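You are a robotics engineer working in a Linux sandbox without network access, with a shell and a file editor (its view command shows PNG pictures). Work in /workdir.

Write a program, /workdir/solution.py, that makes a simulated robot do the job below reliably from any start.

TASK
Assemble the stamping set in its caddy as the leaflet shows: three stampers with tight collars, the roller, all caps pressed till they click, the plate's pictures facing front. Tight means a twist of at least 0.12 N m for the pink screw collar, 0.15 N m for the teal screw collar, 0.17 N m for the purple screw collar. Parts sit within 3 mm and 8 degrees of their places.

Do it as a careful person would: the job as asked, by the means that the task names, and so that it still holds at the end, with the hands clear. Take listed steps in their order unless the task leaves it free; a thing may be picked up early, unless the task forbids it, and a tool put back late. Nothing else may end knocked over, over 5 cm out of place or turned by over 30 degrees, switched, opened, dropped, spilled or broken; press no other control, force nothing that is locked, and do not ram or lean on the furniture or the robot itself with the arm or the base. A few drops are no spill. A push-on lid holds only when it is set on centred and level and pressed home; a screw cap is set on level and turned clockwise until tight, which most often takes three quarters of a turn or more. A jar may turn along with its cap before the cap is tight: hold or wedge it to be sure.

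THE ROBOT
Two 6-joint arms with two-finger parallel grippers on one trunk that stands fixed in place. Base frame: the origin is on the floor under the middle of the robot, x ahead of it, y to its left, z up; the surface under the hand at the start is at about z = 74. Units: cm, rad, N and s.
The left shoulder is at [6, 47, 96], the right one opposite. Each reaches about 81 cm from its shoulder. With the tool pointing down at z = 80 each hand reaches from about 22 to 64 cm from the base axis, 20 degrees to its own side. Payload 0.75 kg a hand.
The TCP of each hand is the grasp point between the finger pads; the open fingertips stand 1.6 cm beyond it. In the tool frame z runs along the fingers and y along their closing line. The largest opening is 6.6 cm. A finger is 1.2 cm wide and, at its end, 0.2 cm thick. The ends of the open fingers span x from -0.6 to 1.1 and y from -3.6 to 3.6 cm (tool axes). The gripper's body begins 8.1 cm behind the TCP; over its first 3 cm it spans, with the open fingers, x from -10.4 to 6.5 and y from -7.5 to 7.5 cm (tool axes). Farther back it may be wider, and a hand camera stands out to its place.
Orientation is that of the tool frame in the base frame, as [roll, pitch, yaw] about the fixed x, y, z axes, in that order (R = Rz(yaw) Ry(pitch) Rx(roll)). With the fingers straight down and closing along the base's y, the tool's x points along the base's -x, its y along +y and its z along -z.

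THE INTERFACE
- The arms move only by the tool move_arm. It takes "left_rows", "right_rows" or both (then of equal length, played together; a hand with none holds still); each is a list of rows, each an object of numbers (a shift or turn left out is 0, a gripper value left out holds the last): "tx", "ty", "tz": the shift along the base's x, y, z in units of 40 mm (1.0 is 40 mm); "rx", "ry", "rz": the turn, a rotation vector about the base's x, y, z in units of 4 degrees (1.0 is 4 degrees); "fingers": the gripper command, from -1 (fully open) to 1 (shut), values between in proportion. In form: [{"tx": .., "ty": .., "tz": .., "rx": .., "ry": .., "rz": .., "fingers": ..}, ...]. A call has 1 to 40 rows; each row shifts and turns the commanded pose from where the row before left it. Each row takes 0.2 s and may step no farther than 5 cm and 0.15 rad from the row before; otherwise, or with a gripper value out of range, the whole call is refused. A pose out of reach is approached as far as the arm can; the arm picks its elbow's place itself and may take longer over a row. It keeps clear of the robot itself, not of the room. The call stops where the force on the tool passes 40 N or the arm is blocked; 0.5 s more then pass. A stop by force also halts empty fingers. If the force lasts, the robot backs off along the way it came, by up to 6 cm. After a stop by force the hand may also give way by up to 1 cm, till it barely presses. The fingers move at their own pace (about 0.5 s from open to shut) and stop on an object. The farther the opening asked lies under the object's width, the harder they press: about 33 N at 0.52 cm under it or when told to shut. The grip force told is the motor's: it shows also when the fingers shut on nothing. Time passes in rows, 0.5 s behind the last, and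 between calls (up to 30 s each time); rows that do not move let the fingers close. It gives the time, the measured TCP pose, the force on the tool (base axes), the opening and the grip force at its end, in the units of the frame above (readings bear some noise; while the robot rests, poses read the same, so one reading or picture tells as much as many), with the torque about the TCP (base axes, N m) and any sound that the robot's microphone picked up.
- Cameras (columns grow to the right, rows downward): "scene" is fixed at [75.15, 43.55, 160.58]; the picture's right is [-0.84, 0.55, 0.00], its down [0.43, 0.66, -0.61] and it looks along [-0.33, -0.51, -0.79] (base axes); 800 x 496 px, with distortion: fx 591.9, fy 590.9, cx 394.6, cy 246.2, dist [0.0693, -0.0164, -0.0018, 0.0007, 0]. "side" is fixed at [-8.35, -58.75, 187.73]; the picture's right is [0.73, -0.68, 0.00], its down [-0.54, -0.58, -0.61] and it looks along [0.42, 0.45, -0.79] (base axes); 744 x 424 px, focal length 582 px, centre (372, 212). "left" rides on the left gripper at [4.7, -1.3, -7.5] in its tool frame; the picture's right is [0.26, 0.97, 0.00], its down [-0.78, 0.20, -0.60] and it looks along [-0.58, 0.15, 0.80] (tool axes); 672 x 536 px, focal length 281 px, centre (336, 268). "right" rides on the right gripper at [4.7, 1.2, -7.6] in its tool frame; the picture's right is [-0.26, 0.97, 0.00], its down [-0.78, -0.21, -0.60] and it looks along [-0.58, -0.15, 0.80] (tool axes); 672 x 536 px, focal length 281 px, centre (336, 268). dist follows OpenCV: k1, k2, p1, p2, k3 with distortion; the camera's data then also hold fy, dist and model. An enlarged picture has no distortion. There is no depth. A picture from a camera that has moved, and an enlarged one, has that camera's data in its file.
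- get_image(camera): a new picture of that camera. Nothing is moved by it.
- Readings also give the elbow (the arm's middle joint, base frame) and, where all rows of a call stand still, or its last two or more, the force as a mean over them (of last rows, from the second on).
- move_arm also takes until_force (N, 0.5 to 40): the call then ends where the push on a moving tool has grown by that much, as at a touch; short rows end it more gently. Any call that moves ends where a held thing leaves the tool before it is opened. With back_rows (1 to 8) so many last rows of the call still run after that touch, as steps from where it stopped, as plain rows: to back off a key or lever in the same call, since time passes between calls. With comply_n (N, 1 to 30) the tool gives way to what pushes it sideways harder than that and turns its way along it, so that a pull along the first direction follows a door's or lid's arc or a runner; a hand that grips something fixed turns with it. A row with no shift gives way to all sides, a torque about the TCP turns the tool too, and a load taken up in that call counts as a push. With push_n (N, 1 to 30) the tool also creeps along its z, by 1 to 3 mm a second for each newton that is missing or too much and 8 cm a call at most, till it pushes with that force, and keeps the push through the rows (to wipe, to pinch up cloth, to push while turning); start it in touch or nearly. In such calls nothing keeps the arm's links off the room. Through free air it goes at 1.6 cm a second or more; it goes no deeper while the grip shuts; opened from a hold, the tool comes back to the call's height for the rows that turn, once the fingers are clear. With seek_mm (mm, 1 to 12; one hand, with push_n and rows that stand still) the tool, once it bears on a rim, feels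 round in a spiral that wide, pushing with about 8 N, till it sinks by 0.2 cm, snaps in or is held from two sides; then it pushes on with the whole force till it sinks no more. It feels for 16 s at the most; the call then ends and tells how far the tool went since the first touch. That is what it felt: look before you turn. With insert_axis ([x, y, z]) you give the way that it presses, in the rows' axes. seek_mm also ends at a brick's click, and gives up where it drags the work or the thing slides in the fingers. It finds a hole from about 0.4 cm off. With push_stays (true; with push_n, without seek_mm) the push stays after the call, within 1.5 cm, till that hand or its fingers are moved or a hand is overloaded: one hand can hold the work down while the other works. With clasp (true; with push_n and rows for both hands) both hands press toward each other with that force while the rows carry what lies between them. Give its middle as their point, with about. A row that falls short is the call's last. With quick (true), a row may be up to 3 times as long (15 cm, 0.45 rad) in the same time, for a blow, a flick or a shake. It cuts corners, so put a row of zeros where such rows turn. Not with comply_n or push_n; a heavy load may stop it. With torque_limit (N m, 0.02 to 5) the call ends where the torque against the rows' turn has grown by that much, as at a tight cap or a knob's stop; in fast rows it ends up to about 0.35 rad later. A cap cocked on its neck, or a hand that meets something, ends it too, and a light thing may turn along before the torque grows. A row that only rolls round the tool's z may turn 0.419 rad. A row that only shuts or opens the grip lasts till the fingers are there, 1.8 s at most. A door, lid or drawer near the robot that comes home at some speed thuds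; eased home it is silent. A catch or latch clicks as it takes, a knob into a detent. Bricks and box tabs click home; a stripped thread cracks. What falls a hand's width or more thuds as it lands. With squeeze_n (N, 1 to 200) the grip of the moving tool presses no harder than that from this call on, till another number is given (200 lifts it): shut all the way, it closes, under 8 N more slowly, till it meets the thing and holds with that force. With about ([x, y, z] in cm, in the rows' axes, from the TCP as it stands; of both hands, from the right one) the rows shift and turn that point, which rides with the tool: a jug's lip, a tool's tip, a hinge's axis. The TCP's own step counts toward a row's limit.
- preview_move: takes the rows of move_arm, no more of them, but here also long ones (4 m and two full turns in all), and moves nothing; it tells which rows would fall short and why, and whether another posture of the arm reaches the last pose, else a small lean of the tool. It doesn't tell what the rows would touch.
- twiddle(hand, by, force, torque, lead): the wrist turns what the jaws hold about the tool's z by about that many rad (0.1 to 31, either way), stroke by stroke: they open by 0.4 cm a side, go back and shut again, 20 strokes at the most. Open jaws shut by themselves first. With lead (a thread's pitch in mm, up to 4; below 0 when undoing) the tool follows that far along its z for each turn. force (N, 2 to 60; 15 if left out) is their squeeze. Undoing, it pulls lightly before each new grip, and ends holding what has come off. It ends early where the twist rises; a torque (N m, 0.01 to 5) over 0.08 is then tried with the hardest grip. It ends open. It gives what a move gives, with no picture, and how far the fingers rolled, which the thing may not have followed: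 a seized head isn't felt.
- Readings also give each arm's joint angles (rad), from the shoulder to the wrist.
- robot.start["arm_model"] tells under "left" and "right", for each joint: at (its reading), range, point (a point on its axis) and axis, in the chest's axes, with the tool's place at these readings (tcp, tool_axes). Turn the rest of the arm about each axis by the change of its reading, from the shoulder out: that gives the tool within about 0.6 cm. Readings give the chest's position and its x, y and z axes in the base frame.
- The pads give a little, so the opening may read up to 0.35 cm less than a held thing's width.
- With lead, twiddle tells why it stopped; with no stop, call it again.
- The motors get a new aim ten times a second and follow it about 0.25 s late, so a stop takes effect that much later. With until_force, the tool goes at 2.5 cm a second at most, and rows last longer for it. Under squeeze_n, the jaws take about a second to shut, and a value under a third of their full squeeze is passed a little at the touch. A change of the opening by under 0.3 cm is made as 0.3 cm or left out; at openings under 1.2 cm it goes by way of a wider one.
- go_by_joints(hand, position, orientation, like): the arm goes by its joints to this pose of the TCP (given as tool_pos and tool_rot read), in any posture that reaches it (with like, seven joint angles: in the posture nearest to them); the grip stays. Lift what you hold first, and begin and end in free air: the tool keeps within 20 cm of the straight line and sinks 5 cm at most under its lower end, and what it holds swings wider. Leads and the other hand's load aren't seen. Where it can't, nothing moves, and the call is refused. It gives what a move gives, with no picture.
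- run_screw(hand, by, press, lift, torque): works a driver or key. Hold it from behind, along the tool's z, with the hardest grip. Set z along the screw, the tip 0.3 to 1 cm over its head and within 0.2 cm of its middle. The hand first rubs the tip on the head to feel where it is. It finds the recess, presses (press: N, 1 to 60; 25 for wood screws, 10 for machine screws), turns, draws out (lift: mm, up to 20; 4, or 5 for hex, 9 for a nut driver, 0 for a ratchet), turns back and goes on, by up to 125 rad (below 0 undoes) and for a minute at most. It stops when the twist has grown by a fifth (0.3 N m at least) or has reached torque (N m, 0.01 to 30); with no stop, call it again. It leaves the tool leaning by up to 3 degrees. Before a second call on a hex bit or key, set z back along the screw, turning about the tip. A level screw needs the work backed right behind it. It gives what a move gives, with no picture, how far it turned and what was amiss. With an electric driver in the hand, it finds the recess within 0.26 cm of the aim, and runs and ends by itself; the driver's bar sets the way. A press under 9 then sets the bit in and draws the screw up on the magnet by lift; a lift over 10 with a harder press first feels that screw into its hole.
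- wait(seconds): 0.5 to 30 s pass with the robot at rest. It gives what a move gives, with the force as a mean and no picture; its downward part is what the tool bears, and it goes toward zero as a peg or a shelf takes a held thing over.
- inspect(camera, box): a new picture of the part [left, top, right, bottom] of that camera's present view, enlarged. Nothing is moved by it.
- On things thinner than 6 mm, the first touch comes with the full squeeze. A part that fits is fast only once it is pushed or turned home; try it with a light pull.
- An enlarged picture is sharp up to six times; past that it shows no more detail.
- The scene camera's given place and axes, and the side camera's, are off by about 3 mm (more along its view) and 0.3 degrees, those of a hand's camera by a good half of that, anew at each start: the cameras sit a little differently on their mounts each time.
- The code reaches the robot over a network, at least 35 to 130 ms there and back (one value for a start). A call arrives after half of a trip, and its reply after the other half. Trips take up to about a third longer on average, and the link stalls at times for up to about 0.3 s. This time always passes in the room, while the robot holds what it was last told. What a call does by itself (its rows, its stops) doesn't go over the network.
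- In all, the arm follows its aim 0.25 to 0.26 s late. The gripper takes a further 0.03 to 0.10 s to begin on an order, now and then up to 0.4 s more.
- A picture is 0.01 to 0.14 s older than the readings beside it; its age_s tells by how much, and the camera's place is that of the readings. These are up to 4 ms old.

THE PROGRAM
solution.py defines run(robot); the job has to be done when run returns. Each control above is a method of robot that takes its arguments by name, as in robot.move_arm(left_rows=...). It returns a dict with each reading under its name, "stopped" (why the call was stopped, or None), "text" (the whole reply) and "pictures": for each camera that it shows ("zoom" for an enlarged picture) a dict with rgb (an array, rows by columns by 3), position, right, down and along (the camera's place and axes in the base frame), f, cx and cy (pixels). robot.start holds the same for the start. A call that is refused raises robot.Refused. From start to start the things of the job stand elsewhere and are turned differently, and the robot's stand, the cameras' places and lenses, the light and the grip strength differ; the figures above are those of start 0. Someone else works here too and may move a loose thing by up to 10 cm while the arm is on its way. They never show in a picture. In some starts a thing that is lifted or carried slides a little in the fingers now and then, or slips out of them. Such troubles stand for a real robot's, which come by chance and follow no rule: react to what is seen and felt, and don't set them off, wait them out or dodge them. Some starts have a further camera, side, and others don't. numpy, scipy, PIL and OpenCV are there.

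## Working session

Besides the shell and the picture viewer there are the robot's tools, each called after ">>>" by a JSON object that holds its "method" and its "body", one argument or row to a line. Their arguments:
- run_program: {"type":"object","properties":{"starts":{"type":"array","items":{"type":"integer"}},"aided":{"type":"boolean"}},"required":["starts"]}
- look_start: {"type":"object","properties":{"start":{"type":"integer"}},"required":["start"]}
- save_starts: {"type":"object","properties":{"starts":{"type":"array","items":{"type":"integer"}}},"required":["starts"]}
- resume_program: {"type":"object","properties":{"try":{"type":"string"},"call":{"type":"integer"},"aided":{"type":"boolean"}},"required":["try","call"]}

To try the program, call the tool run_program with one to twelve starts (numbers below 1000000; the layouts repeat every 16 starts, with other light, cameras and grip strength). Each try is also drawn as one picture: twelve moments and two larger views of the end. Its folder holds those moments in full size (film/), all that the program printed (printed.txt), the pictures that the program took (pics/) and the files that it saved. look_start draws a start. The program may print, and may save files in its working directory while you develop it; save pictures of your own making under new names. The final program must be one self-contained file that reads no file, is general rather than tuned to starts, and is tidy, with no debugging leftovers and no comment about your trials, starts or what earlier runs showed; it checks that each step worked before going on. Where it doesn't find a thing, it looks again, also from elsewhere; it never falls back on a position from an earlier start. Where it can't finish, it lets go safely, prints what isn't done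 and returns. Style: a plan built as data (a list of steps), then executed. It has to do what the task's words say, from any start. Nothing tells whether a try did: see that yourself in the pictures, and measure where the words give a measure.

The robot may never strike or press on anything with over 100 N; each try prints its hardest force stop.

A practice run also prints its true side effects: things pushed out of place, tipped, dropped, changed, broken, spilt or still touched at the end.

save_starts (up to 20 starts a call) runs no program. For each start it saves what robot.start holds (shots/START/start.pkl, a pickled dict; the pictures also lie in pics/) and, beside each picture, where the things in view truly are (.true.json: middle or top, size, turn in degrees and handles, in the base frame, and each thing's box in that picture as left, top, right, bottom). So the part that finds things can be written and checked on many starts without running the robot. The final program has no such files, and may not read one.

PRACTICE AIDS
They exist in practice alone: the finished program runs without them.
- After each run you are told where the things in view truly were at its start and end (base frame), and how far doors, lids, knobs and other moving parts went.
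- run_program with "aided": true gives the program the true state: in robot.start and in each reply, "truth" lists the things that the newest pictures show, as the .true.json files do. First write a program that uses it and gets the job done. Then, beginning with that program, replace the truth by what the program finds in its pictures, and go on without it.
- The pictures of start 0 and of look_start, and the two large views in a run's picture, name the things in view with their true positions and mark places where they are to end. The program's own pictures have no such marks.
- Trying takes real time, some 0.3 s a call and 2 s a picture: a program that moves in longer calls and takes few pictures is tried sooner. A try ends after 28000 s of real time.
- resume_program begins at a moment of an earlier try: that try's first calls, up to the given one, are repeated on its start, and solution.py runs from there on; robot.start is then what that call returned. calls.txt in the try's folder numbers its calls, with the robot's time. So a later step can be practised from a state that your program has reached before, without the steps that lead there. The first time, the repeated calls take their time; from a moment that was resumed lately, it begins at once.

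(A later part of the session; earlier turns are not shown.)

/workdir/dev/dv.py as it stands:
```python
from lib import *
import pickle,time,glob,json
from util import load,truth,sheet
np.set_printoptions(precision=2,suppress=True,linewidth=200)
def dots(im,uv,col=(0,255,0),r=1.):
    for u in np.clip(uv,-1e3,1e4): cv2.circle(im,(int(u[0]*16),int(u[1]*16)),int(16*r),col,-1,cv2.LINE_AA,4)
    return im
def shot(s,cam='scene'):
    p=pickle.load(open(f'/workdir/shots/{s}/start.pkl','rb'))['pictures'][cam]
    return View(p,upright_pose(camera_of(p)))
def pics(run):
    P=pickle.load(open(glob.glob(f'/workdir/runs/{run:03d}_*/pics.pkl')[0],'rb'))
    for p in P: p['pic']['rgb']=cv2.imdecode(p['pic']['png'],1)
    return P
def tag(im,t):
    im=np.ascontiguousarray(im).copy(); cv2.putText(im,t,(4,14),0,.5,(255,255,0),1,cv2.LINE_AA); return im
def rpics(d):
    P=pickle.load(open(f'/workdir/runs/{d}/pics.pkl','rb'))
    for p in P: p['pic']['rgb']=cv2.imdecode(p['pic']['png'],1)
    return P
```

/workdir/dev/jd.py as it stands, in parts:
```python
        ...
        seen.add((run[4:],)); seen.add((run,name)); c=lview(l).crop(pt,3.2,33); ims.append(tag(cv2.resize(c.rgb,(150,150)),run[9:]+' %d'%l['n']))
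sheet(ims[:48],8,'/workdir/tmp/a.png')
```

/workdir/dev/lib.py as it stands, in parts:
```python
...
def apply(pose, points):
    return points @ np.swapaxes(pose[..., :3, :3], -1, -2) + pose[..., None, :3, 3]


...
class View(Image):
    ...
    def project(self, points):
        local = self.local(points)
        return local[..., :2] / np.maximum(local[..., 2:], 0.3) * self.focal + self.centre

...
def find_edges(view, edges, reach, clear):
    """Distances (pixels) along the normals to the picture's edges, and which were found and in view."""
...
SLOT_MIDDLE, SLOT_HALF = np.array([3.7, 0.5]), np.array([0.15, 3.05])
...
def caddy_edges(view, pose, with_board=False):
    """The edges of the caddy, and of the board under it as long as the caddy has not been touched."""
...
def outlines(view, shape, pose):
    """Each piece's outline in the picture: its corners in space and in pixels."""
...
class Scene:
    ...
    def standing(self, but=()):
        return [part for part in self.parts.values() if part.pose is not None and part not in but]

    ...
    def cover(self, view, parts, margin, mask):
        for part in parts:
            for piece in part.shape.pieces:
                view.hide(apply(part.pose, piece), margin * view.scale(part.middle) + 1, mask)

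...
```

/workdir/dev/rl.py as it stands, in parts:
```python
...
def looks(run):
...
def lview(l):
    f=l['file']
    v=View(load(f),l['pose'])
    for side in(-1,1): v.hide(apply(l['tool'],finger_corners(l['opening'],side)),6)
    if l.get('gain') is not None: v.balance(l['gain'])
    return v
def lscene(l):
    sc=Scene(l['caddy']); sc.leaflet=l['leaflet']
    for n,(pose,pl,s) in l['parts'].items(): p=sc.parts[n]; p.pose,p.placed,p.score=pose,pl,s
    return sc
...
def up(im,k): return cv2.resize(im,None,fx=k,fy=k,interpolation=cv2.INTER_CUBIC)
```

```bash
cd /workdir; cat src/30_view.py
```

```text
# ---------------------------------------------------------------- pictures

# Hue and its spread in degrees, and the saturations between which a colour begins to count.
HUES = {'pink': (343, 22, 0.14, 0.3), 'teal': (183, 22, 0.2, 0.36), 'purple': (268, 20, 0.16, 0.3),
        'yellow': (46, 12, 0.44, 0.58)}
LEAFLET_ZONE, BOARD_ZONE = 1, 2


def ramp(value, low, high):
    return np.clip((value - low) / (high - low), 0, 1)


def camera_of(picture):
    return make_pose(picture['position'], np.array([picture[k] for k in ('right', 'down', 'along')]).T)


def upright_pose(pose):
    """The pose with its axes made exactly square."""
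    return make_pose(pose[:3, 3], Rotation.from_matrix(pose[:3, :3]).as_matrix())


class Image:
    """Pixels and the feature maps made from them.

    Fineness is in pixels per cm; clear marks the usable pixels; zones number the backgrounds.
    """

    def __init__(self, rgb, fineness=None):
        self.rgb, self.fineness, self.maps = rgb, fineness, {}
        self.clear = np.ones(rgb.shape[:2], np.uint8)
        self.zones = np.zeros_like(self.clear)

    def balance(self, gain):
        self.rgb, self.maps = cv2.transform(self.rgb, np.diag(gain)), {}

    def feature(self, name):
        if name not in self.maps:
            self.maps[name] = self.compute(name).astype(np.float32)
        return self.maps[name]

    def compute(self, name):
        if name == 'smooth':
            return cv2.GaussianBlur(self.rgb.astype(np.float32), (0, 0), 0.8)
        smooth = self.feature('smooth')
        if name == 'hsv':
            return cv2.cvtColor(smooth / 255, cv2.COLOR_RGB2HSV)
        if name == 'light':
            return np.log(smooth.mean(2) + 15)
        if name == 'warmth':
            return np.log((smooth[..., 0] + 15) / (smooth[..., 2] + 15))
        if name == 'blue':
            red, green, blue = np.moveaxis(smooth, 2, 0)
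            blueness = (blue - np.maximum(green, 2 * red - green)) / (blue + 30)
            behind = [blueness[self.zones == zone] for zone in np.unique(self.zones)]
            usual = np.clip(max(np.percentile(values, 35) for values in behind if values.size > blueness.size / 12), 0, 0.13)
            return ramp(blueness, usual + 0.03, usual + 0.2)
        hue, saturation, value = np.moveaxis(self.feature('hsv'), 2, 0)
        if name == 'saturation':
            return saturation
        if name == 'pale':
            return self.paleness() * ramp(saturation, 0.4, 0.28)
        middle, width, pale, full = HUES[name]
        fitting = ramp(np.abs(wrap(hue - middle, 360)), 1.4 * width, 0.8 * width)
        return fitting * ramp(saturation, pale, full) * ramp(saturation * value, 0.02, 0.05)

    def paleness(self):
        """How much whiter each pixel is than any background that may lie behind it."""
        result = np.ones(self.clear.shape, np.float32)
        margin = np.ones((2 * int(0.25 * self.fineness) + 3,) * 2, np.uint8)
        for zone in np.unique(self.zones):
            inside = (self.zones == zone) & (self.clear > 0)
            if inside.sum() > self.fineness ** 2:
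                filled = np.where(inside[..., None], self.rgb, np.median(self.rgb[inside], 0).astype(np.uint8))
                behind = cv2.medianBlur(filled, min(int(4.5 * self.fineness) * 2 + 1, 255))
                red, _, blue = np.moveaxis(np.log((self.feature('smooth') + 15) / (behind + 15.0)), 2, 0)
                greyer = (1.6 * (blue - red) + 0.3 * np.minimum(red, 0)) * (zone != BOARD_ZONE)
                whiter = ramp(np.maximum(blue, greyer), 0.03, 0.2)
                near = cv2.dilate((self.zones == zone).astype(np.uint8), margin) > 0
                result[near] = np.minimum(result, whiter)[near]
        return result

    def evidence(self, colour):
        """How much each pixel looks like a part of this colour, the glints on it included."""
        likeness = self.feature(colour)
        if colour in ('pale', 'blue'):
            return likeness
        if (colour, 'glints') not in self.maps:
            light, glints = self.feature('light'), np.zeros_like(likeness)
            for outline in cv2.findContours((likeness > 0.5).astype(np.uint8), cv2.RETR_EXTERNAL, cv2.CHAIN_APPROX_SIMPLE)[0]:
                if len(outline) > 8:
                    hull = cv2.fillConvexPoly(np.zeros_like(self.clear), cv2.convexHull(outline), 1) > 0
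                    usual = np.median(light[hull & (likeness > 0.5)])
                    glints[hull] = ramp(light[hull], usual + 0.2, usual + 0.5) * ramp(self.feature('warmth')[hull], 0.25, 0.12)
            self.maps[colour, 'glints'] = np.maximum(likeness, 0.8 * glints)
        return self.maps[colour, 'glints']


class View(Image):
    """A picture and the pose of its camera."""

    def __init__(self, picture, pose):
        self.pose, self.registered, rgb = pose, False, picture['rgb']
        self.focal = np.array([picture['f'], picture.get('fy', picture['f'])])
        self.centre = np.array([picture['cx'], picture['cy']]) - 0.5
        if 'dist' in picture:
            matrix = np.array([[self.focal[0], 0, self.centre[0]], [0, self.focal[1], self.centre[1]], [0, 0, 1]])
            rgb = cv2.undistort(rgb, matrix, np.asarray(picture['dist'], float))
        super().__init__(rgb)

    def crop(self, point, half, fineness):
        """The view straight toward a point, out to half cm from it, at no more than this fineness."""
        along = unit(point - self.eye)
        right = unit(np.cross(self.pose[:3, 1], along))
        axes, distance = np.c_[right, np.cross(along, right), along], norm(point - self.eye)
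        native = self.scale(point)
        fineness = min(fineness, max(native, 8.0))
        size, focal = 2 * int(half * fineness), fineness * distance
        grid = np.dstack([*(np.indices((size, size))[::-1] - (size - 1) / 2) / focal, np.ones((size, size))])
        pixels = self.project(self.eye + grid @ axes.T * distance)
        rgb = cv2.GaussianBlur(self.rgb, (0, 0), 0.4 * native / fineness) if native > 1.3 * fineness else self.rgb
        crop = View({'rgb': self.sample(rgb, pixels), 'f': focal, 'cx': size / 2, 'cy': size / 2}, make_pose(self.eye, axes))
        crop.fineness = fineness
        crop.clear = (self.sample(self.clear.astype(np.float32), pixels) > 0.99).astype(np.uint8)
        return crop

    @property
    def eye(self):
        return self.pose[:3, 3]

    def local(self, points):
        return (points - self.eye) @ self.pose[:3, :3]

    def project(self, points):
        local = self.local(points)
        return local[..., :2] / np.maximum(local[..., 2:], 0.3) * self.focal + self.centre

    def scale(self, point):
        """Pixels per cm at this point."""
        return self.focal[0] / max(self.local(point)[2], 1.0)

    def on_level(self, pixels, height):
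        rays = np.concatenate([(pixels - self.centre) / self.focal, np.ones_like(pixels[..., :1])], -1)
        rays = rays @ self.pose[:3, :3].T
        return self.eye + rays * (height - self.eye[2]) / np.minimum(rays[..., 2:], -1e-3)

    @staticmethod
    def sample(image, pixels):
        flat = np.clip(pixels, -1e4, 1e4).astype(np.float32).reshape(-1, pixels.shape[-2], 2)
        values = cv2.remap(image, flat, None, cv2.INTER_LINEAR)
        return values.reshape(pixels.shape[:-1] + image.shape[2:])

    def hide(self, points, margin, mask=None, value=0):
        """Blanks the convex body with these corners, and margin pixels round it."""
        local = self.local(points)
        ahead, behind = local[local[:, 2] >= 0.5], local[local[:, 2] < 0.5]
        if not len(ahead):
            return
        share = (ahead[:, None, 2:] - 0.5) / (ahead[:, None, 2:] - behind[None, :, 2:])
        local = np.r_[ahead, (ahead[:, None] + share * (behind[None] - ahead[:, None])).reshape(-1, 3)]
        hull = cv2.convexHull(np.round(local[:, :2] / local[:, 2:] * self.focal + self.centre).astype(np.int32))
        mask = self.clear if mask is None else mask
        cv2.fillConvexPoly(mask, hull, value)
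        cv2.polylines(mask, [hull], True, value, max(1, int(2 * margin)))


@dataclass
class Edges:
    """Points on a model's edges, the outward normals in the picture and what to look for there."""
    points: np.ndarray
    normals: np.ndarray
    style: np.ndarray
    colour: str = ''


OUTLINE, CREASE, DARKER, WARMER = range(4)


def edge_strength(view, edges, pixels):
    """How much each place along each normal (at half-pixel steps) looks like the edge sought."""
    def fall(values, gap):
        padded = np.pad(values, [(0, 0), (gap, gap)] + [(0, 0)] * (values.ndim - 2), 'edge')
        return padded[:, :-2 * gap], padded[:, 2 * gap:]

    if not edges.colour:
        darker = np.subtract(*fall(view.sample(view.feature('light'), pixels), 2))
        warmer = -np.subtract(*fall(view.sample(view.feature('warmth'), pixels), 2))
        return np.where(edges.style[:, None] == DARKER, darker, warmer)
    inner, outer = fall(view.sample(view.feature('smooth'), pixels), 2)
    contrast = norm(inner - outer, axis=-1) / (0.5 * norm(inner + outer, axis=-1) + 50)
    on_outline = edges.style[:, None] == OUTLINE
    if edges.colour == 'pale':
        bluer = (inner - outer)[..., 2] / (0.5 * (inner + outer)[..., 2] + 30)
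        greyer = -np.subtract(*fall(view.sample(view.feature('saturation'), pixels), 2))
        return np.where(on_outline, 1.5 * (np.maximum(bluer, 0) + np.maximum(greyer, 0)), contrast)
    inside, outside = fall(view.sample(view.feature(edges.colour), pixels), 5)
    return contrast * np.where(on_outline, inside * (1 - 0.85 * outside), np.maximum(inside, outside))


def find_edges(view, edges, reach, clear):
    """Distances (pixels) along the normals to the picture's edges, and which were found and in view."""
    steps = np.arange(-np.ceil(reach) - 2.5, np.ceil(reach) + 2.6, 0.5)
    middles = view.project(edges.points)
    pixels = middles[:, None] + steps[:, None] * edges.normals[:, None]
    usable = view.sample(clear, pixels) > 0
    strength = edge_strength(view, edges, pixels)
    peaks = (strength >= np.roll(strength, 1, 1)) & (strength >= np.roll(strength, -1, 1))
    peaks &= (np.abs(steps) <= reach) & np.roll(usable, 3, 1) & np.roll(usable, -3, 1)
    best = np.clip(np.argmax(strength * peaks * np.exp(-0.7 * (steps / reach) ** 2), 1), 1, len(steps) - 2)
    rows = np.arange(len(best))
    before, peak, after = (strength[rows, best + k] for k in (-1, 0, 1))
    offsets = steps[best] + 0.25 * np.clip((before - after) / np.minimum(before - 2 * peak + after, -1e-6), -1, 1)
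    middle = len(steps) // 2
    in_view = usable[:, middle - 3] & usable[:, middle + 3] & (view.local(edges.points)[:, 2] > 2)
    return offsets, in_view & peaks[rows, best] & (peak > 0.025), in_view


@dataclass
class Fit:
    pose: np.ndarray
    information: np.ndarray
    support: float
    count: int


def fit_edges(views, model, pose, freedom, reaches, pivot=None, masks=None):
    """Fits a pose to the edges in the views.

    model(view, pose) gives the edges; freedom is the 6 x n matrix whose columns are the
    twists about the pivot, one standard deviation long, by which the pose may be off.
    """
    pivot = pose[:3, 3] if pivot is None else pivot
    start, amounts = shift(-pivot) @ pose, np.zeros(freedom.shape[1])
    masks = masks or [view.clear for view in views]
    information, support, count = np.zeros((6, 6)), 0.0, 0
    for reach in reaches:
        slopes, offsets, count = [np.zeros((0, 6))], [np.zeros(0)], 0
        for view, clear in zip(views, masks):
            edges = model(view, pose)
            if not len(edges.points):
                continue
            offset, found, in_view = find_edges(view, edges, reach, clear)
            local, normals = view.local(edges.points[found]), edges.normals[found] * view.focal
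            along = np.c_[normals, -(normals * local[:, :2]).sum(1) / local[:, 2]] / local[:, 2:]
            along = along @ view.pose[:3, :3].T
            slopes.append(np.c_[along, np.cross(edges.points[found] - pivot - freedom[:3] @ amounts, along)])
            offsets.append(offset[found])
            count += in_view.sum()
        slopes, offsets = np.concatenate(slopes), np.concatenate(offsets)
        design, change, width = slopes @ freedom, np.zeros_like(amounts), max(0.3 * reach, 0.6)
        weights = np.ones(len(offsets))
        for spread in (2 * width, width, width, width):
            weights = 1 / (1 + ((offsets - design @ change) / spread) ** 2) ** 2 / (2 * width) ** 2
            normal = design.T @ (design * weights[:, None]) + np.eye(len(amounts))
            change = np.linalg.solve(normal, design.T @ (weights * offsets) - amounts)
        amounts = amounts + change
        twist = freedom @ amounts
        pose = make_pose(pivot + twist[:3], rotation_of(twist[3:])) @ start
        information = slopes.T @ (slopes * weights[:, None])
        support = (np.abs(offsets - design @ change) < 0.6 * reach).sum() / max(count, 1)
    return Fit(pose, information, support, count)


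def best_placing(view, feature, points, signs, place, spread, tries=1500, rounds=5, seed=0):
    """Searches by sampling for the placing at which a pattern of signs best matches a feature map.

    place(amounts) gives the poses of the pattern's points for rows of amounts.
    """
    random = np.random.default_rng(seed)
    image = np.dstack([cv2.GaussianBlur(feature, (0, 0), 1.5), view.clear.astype(np.float32)])
    middle, scatter, best, score = np.zeros(len(spread)), np.diag(spread), None, -1.0
    for _ in range(rounds):
        amounts = middle + random.standard_normal((tries, len(spread))) @ scatter.T
        amounts[0] = middle if best is None else best
        values, seen = np.moveaxis(view.sample(image, view.project(apply(place(amounts), points))), -1, 0)
        total = seen.sum(1, keepdims=True) + 1e-6
        values = values - (values * seen).sum(1, keepdims=True) / total
        pattern = signs - (signs * seen).sum(1, keepdims=True) / total
        scores = (values * pattern * seen).sum(1) / np.sqrt(
            (values ** 2 * seen).sum(1) * (pattern ** 2 * seen).sum(1) + 1.0)
        scores *= np.minimum(total[:, 0] / (0.35 * len(points)), 1)
        elite = amounts[np.argsort(-scores)[:25]]
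        best, score = elite[0], scores.max()
        middle = elite[:5].mean(0)
        scatter = np.linalg.cholesky(np.cov(elite.T) + np.diag((0.02 * spread) ** 2))
    return best, score
```

```bash
cd /workdir/dev; cat > pl.py <<'E'
from rl import *
import sys
# pl.py RUN n... : plate-held views, zoomed on the slot
run=sys.argv[1]; ns=[int(a) for a in sys.argv[2:]]
L=looks(run); ims=[]
for l in L:
    if l['n'] in ns:
        v=lview(l); sc=lscene(l); p=sc.parts['plate']
        mask=v.clear.copy(); sc.cover(v,sc.standing(),.25,mask)
        e=caddy_edges(v,l['caddy']); off,found,inv_=find_edges(v,e,2,mask)
        print(l['n'],'count',inv_.sum(),'good',(found&(abs(off)<1.2)).sum())
        c=v.project(apply(l['caddy'],np.r_[SLOT_MIDDLE,1.5][None]))[0].astype(int); x0,y0=np.clip(c-[80,110],0,[672-160,536-220]); k=4
        im=up(np.ascontiguousarray(v.rgb[y0:y0+220,x0:x0+160]),k)
        P=lambda q:(v.project(q)-[x0,y0]+.5)*k-.5
        for q,f,i,o in zip(P(e.points),found,inv_,off):
            if abs(q).max()<2000: cv2.circle(im,tuple(np.round(q*16).astype(int)),30,(0,255,0) if f and abs(o)<1.2 else (255,0,0) if i else (255,255,0),-1,cv2.LINE_AA,4)
        for pts,_ in outlines(v,p.shape,p.pose): cv2.polylines(im,[np.round(P(pts)*16).astype(np.int32)],True,(255,0,255),1,cv2.LINE_AA,4)
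        cv2.putText(im,str(l['n']),(5,20),0,.7,(255,255,0),2); ims.append(im)
cv2.imwrite('/workdir/tmp/a.png',np.concatenate(ims,1)[...,::-1])
E
python pl.py 034_start64 1500 1509; cp ../tmp/a.png ../tmp/b.png; python pl.py 034_start75 1746 1755
```

```text
1500 count 28 good 26
1509 count 15 good 13
1746 count 21 good 1
1755 count 14 good 0
```

View /workdir/tmp/b.png

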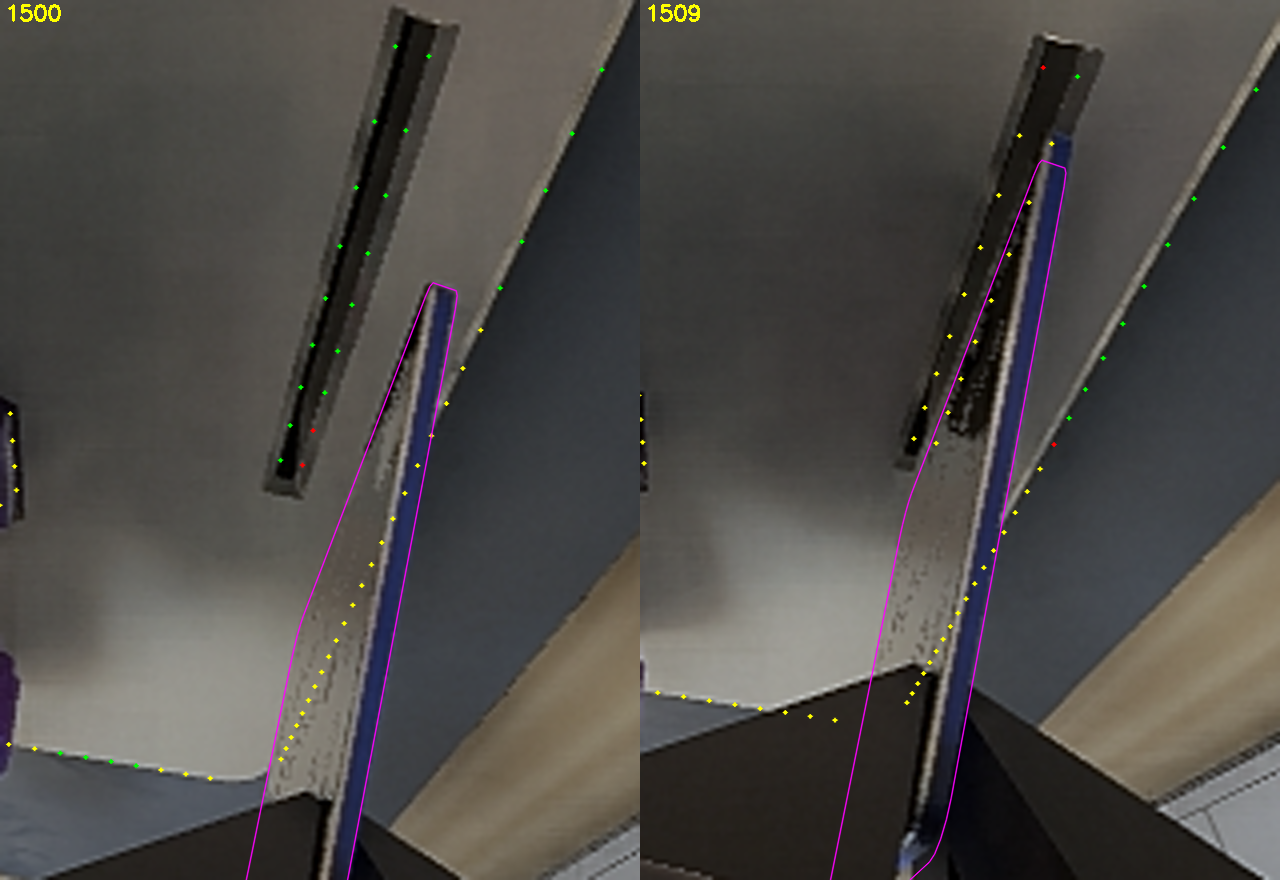

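View /workdir/tmp/a.png

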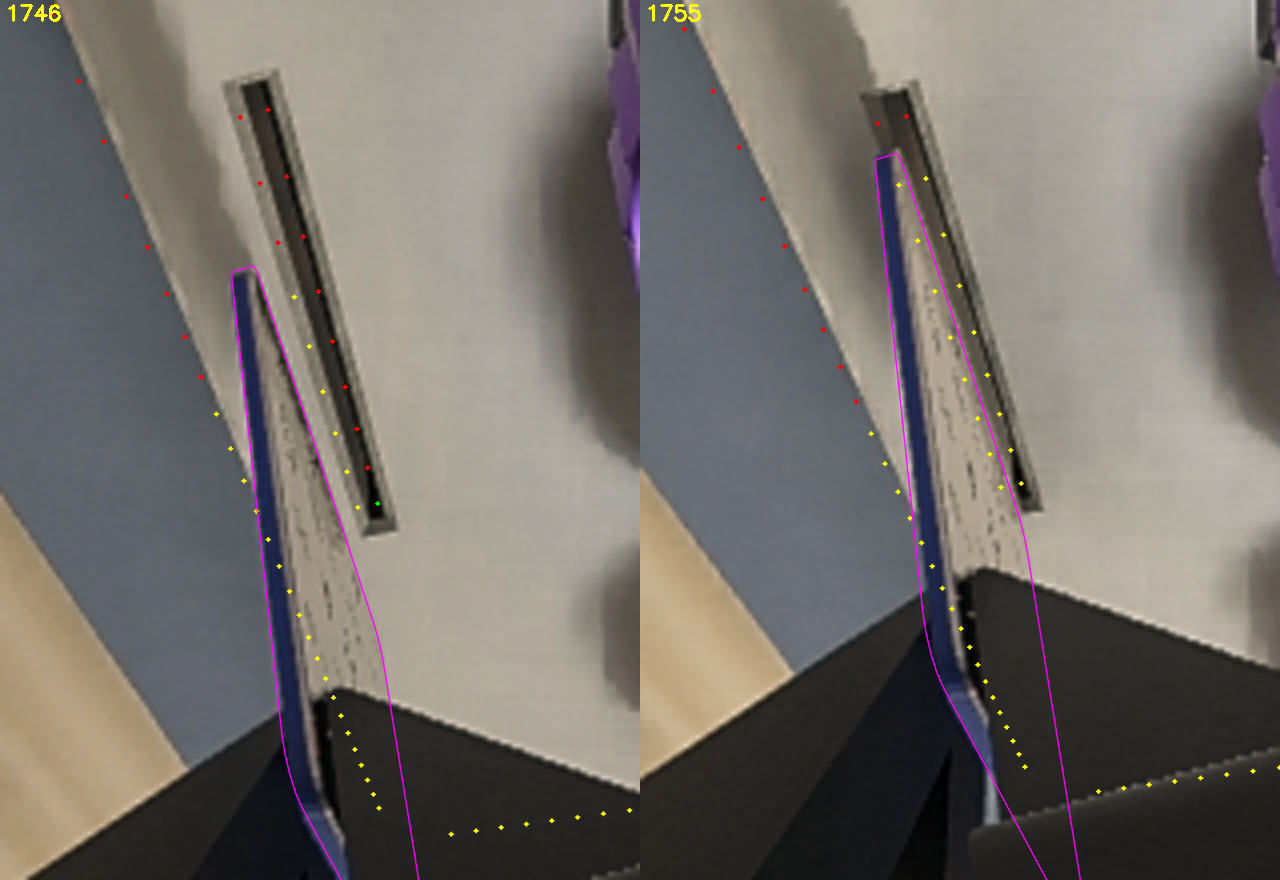

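```bash
cd /workdir; for f in runs/027_start*/log.txt runs/034_start*/log.txt; do if grep -q "STEP 22" $f; then echo $f; sed -n '/STEP 22/,$p' $f | grep "locate\|held\|INS plate\|place seat" | awk '/INS plate/{print; exit} {print}' | sed 's/  */ /g; s/s0\.[0-9]* sup//; s/camz.*//; s/tilt [0-9]*\/[0-9]*//; s/w0\.[0-9]*//' | cut -c1-90 | tr '\n' ';' | sed 's/#[0-9]* //g; s/locate s[0-9.]* \[[^]]*\]/L/g; s/held [0-9.]* *foot//g'; echo; fi; done | cut -c1-700
```

```text
runs/027_start49/log.txt
 L err [ 0.09 0.03 -0.01] ; L err [0.08 0.02 0.08] ;  [1.67 0. 5.91] err [0.12 0.04 0.16] ;  [1.54 0.03 5.95] err [0.02 0.07 0.17] ; place seat left tilt 36 az -90 ;  [1.42 0.05 5.97] err [ 0.01 -0.01 0.14] ;  [1.42 0.06 5.98] err [0.07 0.01 0.2 ] ; INS plate seat 1.44 F [-10. 8. 5.] | 39 d17,-13;
runs/027_start51/log.txt
 L err [ 0.2 -0.01 0.07] ; L err [ 0.22 -0.02 0.07] ;  [ 1.22 -0.02 6.12] err [ 0.14 -0.16 -0.01] ;  [1.04 0.03 6.12] err [ 0.21 -0.02 0.03] ; place seat right tilt 30 az 91 ;  [0.96 0.02 6.15] err [ 0.06 -0.07 0.17] ;  [0.96 0. 6.17] err [ 0.1 -0.07 0.14] ; INS plate seat 0.15 F [-16. -10. 7.] | -40 d6,-33 | -8 d-5,-7 | 25 d2,0;
runs/027_start54/log.txt
 L err [ 0.08 -0.04 0.14] ; L err [0.13 0.16 0.02] ;  [ 1.36 -0.01 6.09] err [ 0.09 0.08 -0. ] ;  [1.3 0.01 6.09] err [ 0.14 0.03 -0.03] ; place seat right tilt 30 az 81 ;  [ 1.21 -0.03 6.09] err [0.12 0.06 0.11] ;  [ 1.26 -0.05 6.09] err [0.06 0.07 0.12] ;  [ 1.25 -0.04 6.1 ] err [0.06 0.02 0.02] ; INS plate seat 0.37 F [-10. -9. 5.] | 20 d-0,9 | 47 d9,12;
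runs/027_start55/log.txt
 L err [ 0.25 0.07 -0.03] ; L err [ 0.18 0.04 -0.03] ;  [1.98 0.04 5.59] err [ 0.09 -0.05 -0.04] ;  [1.99 0.04 5.61] err [-0.04 -0.11 0.04] ; place seat right tilt 7 az 83 ;  [ 1.97 -0.01 5.65] err [0.03 0.07 0.07] ;  [1.93 0. 5.65] err [0.06 0.06 0.07] ;  [ 1.88 -0.01 5.67] err [0.01 0.02 0.07] ; INS plate seat 0.10 F [3. 1. 8.] | -2 d5,-4 | 13 d-5,9 | 20 d5,2;
runs/027_start56/log.txt
 L err [0.21 0.03 0. ] ; L err [0.19 0.07 0.01] ;  [ 4.24 -0.06 4.72] err [0.12 0.08 0.02] ;  [ 4.25 -0.04 4.72] err [ 0.05 -0.03 0.05] ; place seat right tilt 22 az 90 ;  [ 4.23 -0.1 4.77] err [0.12 0.03 0.15] ;  [ 4.23 -0.08 4.76] err [ 0.05 -0.01 0.12] ; INS plate seat 0.07 F [10. 8. 9.] | -0 d-9,7 | 10 d1,-3 | 17 d12,4;
runs/027_start58/log.txt
 L err [ 0.13 -0.03 -0.04] ; L err [0.09 0.03 0.03] ;  [ 1.09 -0.04 6.34] err [0.11 0.14 0.03] ;  [ 0.98 -0.02 6.35] err [0.06 0.07 0.1 ] ; place seat left tilt 22 az -89 ;  [0.82 0.03 6.35] err [0.02 0.09 0.21] ;  [0.83 0.05 6.33] err [0.09 0.08 0.21] ;  [0.79 0.06 6.33] err [0.02 0.05 0.25] ; INS plate seat 1.63 F [ 8. -5. 10.] | 58 d47,-1;
runs/027_start63/log.txt
 L err [0.17 0.03 0.03] ; L err [ 0.12 0.08 -0.01] ;  [ 2.55 -0.04 5.46] err [ 0.05 0.06 -0.02] ;  [ 2.56 -0.03 5.45] err [ 0.02 -0.01 0.03] ; place seat right tilt 15 az 89 ;  [ 2.51 -0.06 5.45] err [0.16 0.1 0.06] ;  [ 2.47 -0.09 5.46] err [0.11 0.07 0.14] ;  [ 2.5 -0.08 5.45] err [0.1 0.07 0.04] ; INS plate seat 0.15 F [-5. -6. 4.] | 9 d4,-9 | 29 d4,16 | 25 d8,8;
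runs/034_start64/log.txt
 L err [0.14 0.01 0.01] ; L err [0.11 0. 0.08] ;  [2.73 0.09 5.76] err [0.07 0.17 0.04] ;  [ 2.52 -0. 5.77] err [-0. 0.14 0.17] ; place seat left tilt 45 az -85 ;  [2.47 0.02 5.78] err [-0.03 0.18 0.37] ;  [2.61 0.04 5.71] err [-0.07 0.08 0.51] ; INS plate seat 0.79 F [-8. 8. 6.] | 49 d2,-3;
runs/034_start65/log.txt
 L err [ 0.09 -0.05 -0.03] ; L err [0.07 0.03 0.09] ;  [ 1.97 -0.02 5.97] err [0.07 0. 0.08] ;  [1.9 0.03 5.98] err [0.1 0.03 0.06] ; place seat left tilt 37 az -90 ;  [1.75 0.05 6. ] err [ 0.09 -0. 0.13] ;  [1.77 0.06 6. ] err [0.03 0. 0.16] ;  [1.74 0.06 6.01] err [ 0.07 -0.06 0.2 ] ; INS plate seat 0.66 F [-20. 15. 11.] | 2 d6,-4 | 49 d17,-10 | 76 d14,-4;
runs/034_start66/log.txt
 L err [ 0.08 -0.02 0.03] ; L err [0.1 0.01 0.05] ;  [ 4.07 -0.05 4.69] err [ 0.1 -0.03 0.04] ;  [ 4.05 -0.01 4.71] err [0.04 0.02 0.07] ; place seat right tilt 22 az 89 ;  [ 4.04 -0.05 4.75] err [0.06 0.08 0.04] ;  [ 4.01 -0.08 4.78] err [0.08 0.09 0.06] ;  [ 3.94 -0.08 4.81] err [ 0.13 0.13 -0.01] ;  [ 3.97 -0.1 4.79] err [0.09 0.1 0.02] ; INS plate seat 0.16 F [3. 1. 4.] | 13 d-1,-4 | 31 d-2,19 | 26 d9,14;
runs/034_start68/log.txt
 L err [ 0.17 -0.32 0.46] ; L err [ 0.12 -0.09 0.11] ;  [2.5 0. 6.19] err [ 0.08 -0.33 0.21] ;  [2.26 0.02 6.24] err [ 0.1 -0.17 0.3 ] ; place seat left tilt 41 az -84 ;  [2.17 0.04 6.26] err [0.08 0.07 0.02] ;  [2.11 0.05 6.25] err [-0.09 0.02 0.02] ;  [2.11 0.05 6.23] err [-0.03 0.06 0.04] ; INS plate seat -0.43 F [ 17. -10. -0.] | 20 d-6,9 | -33 d-4,-6;
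runs/034_start69/log.txt
 L err [0.17 0.07 0.04] ; L err [0.12 0.06 0.04] ;  [ 2.51 -0.08 5.35] err [ 0.02 -0.03 0.04] ;  [ 2.46 -0.05 5.37] err [ 0.08 -0.05 0.01] ; place seat right tilt 15 az 90 ;  [ 2.36 -0.08 5.4 ] err [0.07 0.05 0.15] ;  [ 2.33 -0.09 5.44] err [0.04 0.09 0.11] ; INS plate seat 0.12 F [8. 6. 8.] | -31 d5,3 | -10 d1,3 | 22 d7,-1;
runs/034_start70/log.txt
 L err [0.23 0.06 0.15] ; L err [0.24 0.14 0.07] ;  [1.22 0.06 6.12] err [0.22 0.11 0.02] ;  [1.08 0.01 6.14] err [0.17 0.05 0.14] ; place seat right tilt 30 az 81 ;  [ 0.99 -0.04 6.13] err [ 0.04 -0.06 0.05] ;  [ 1. -0.04 6.13] err [0.08 0.05 0.04] ; INS plate seat 0.37 F [11. 4. 10.] | 8 d9,23 | 47 d19,2;
runs/034_start73/log.txt
 L err [ 0.13 0.04 -0.02] ; L err [0.1 0.05 0.02] ;  [4.33 0.05 4.7 ] err [ 0.08 -0.07 0.04] ;  [4.28 0.05 4.77] err [ 0.05 -0.06 0.09] ; place seat right tilt 22 az 88 ;  [4.28 0.07 4.79] err [-0.03 0.01 0.13] ;  [4.27 0.03 4.81] err [0.01 0.11 0.18] ;  [4.24 0.02 4.82] err [0.03 0.04 0.12] ; INS plate seat 1.24 F [ 2. -0. 12.] | 33 d10,24 | 99 d16,9;
runs/034_start75/log.txt
 L err [0.18 0.17 0.13] ; L err [0.14 0.09 0.04] ;  [1.54 0.14 6.3 ] err [ 0.12 -0.08 0.01] ;  [ 1.34 -0.02 6.35] err [ 0.04 -0.06 0.08] ; place seat right tilt 29 az 81 ;  [ 1.26 -0.05 6.37] err [ 0.05 -0.08 0.13] ;  [ 1.25 -0.05 6.37] err [ 0.03 -0.04 0.16] ; INS plate seat 0.45 F [12. 6. 7.] | 24 d-8,16 | 55 d23,9;
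runs/034_start76/log.txt
 L err [ 0.08 -0.02 0.04] ; L err [ 0.11 -0. 0.05] ;  [1.67 0.01 6.05] err [0.11 0.03 0.08] ;  [1.44 0.02 6.09] err [ 0.02 -0. 0.17] ; place seat left tilt 34 az -84 ;  [1.26 0.04 6.1 ] err [ 0. -0.02 0.21] ;  [1.23 0.05 6.12] err [ 0.03 -0.11 0.15] ;  [1.23 0.07 6.12] err [ 0.03 -0.05 0.22] ;  [1.25 0.07 6.12] err [ 0.05 -0.03 0.21] ;  [1.25 0.07 6.14] err [ 0.03 -0.1 0.19] ; INS plate seat 0.06 F [-6. 4. 4.] | 15 d-9,4 | 16 d3,-8;
runs/034_start77/log.txt
 L err [0.15 0.07 0.02] ; L err [0.18 0.07 0.01] ;  [ 4.3 -0.01 4.63] err [0.05 0.01 0.07] ;  [4.26 0.01 4.67] err [0.06 0.05 0.11] ; place seat right tilt 22 az 90 ;  [4.27 0.01 4.67] err [ 0.02 -0.06 0.11] ;  [ 4.23 -0. 4.75] err [0.04 0.04 0.14] ;  [ 4.22 -0. 4.76] err [-0.02 0.04 0.07] ; INS plate seat 0.43 F [2. 0. 9.] | 23 d8,12 | 24 d12,-0 | 53 d11,1;
runs/034_start78/log.txt
 L err [ 0.24 -0.02 0.09] ; L err [ 0.24 -0.02 0.06] ;  [4.38 0.08 4.7 ] err [ 0.15 -0.08 0.07] ;  [4.36 0.1 4.73] err [ 0.08 -0.17 0.03] ; place seat right tilt 23 az 88 ;  [4.32 0.06 4.8 ] err [ 0.09 0.06 -0.04] ;  [4.33 0.05 4.8 ] err [ 0.11 0.05 -0.03] ; INS plate seat 1.14 F [-8. -5. 11.] | 22 d8,10 | 89 d5,35;
runs/034_start79/log.txt
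 L err [ 0.26 0.04 -0.04] ; L err [ 0.19 0.02 -0.08] ;  [ 2.75 -0.04 5.38] err [ 0.19 -0.09 -0.07] ;  [2.64 0. 5.46] err [ 0.1 -0.12 0.19] ; place seat right tilt 13 az 91 ;  [ 2.49 -0.07 5.56] err [0.11 0.08 0.26] ;  [ 2.22 -0.06 5.69] err [0.11 0.16 0.4 ] ;
```

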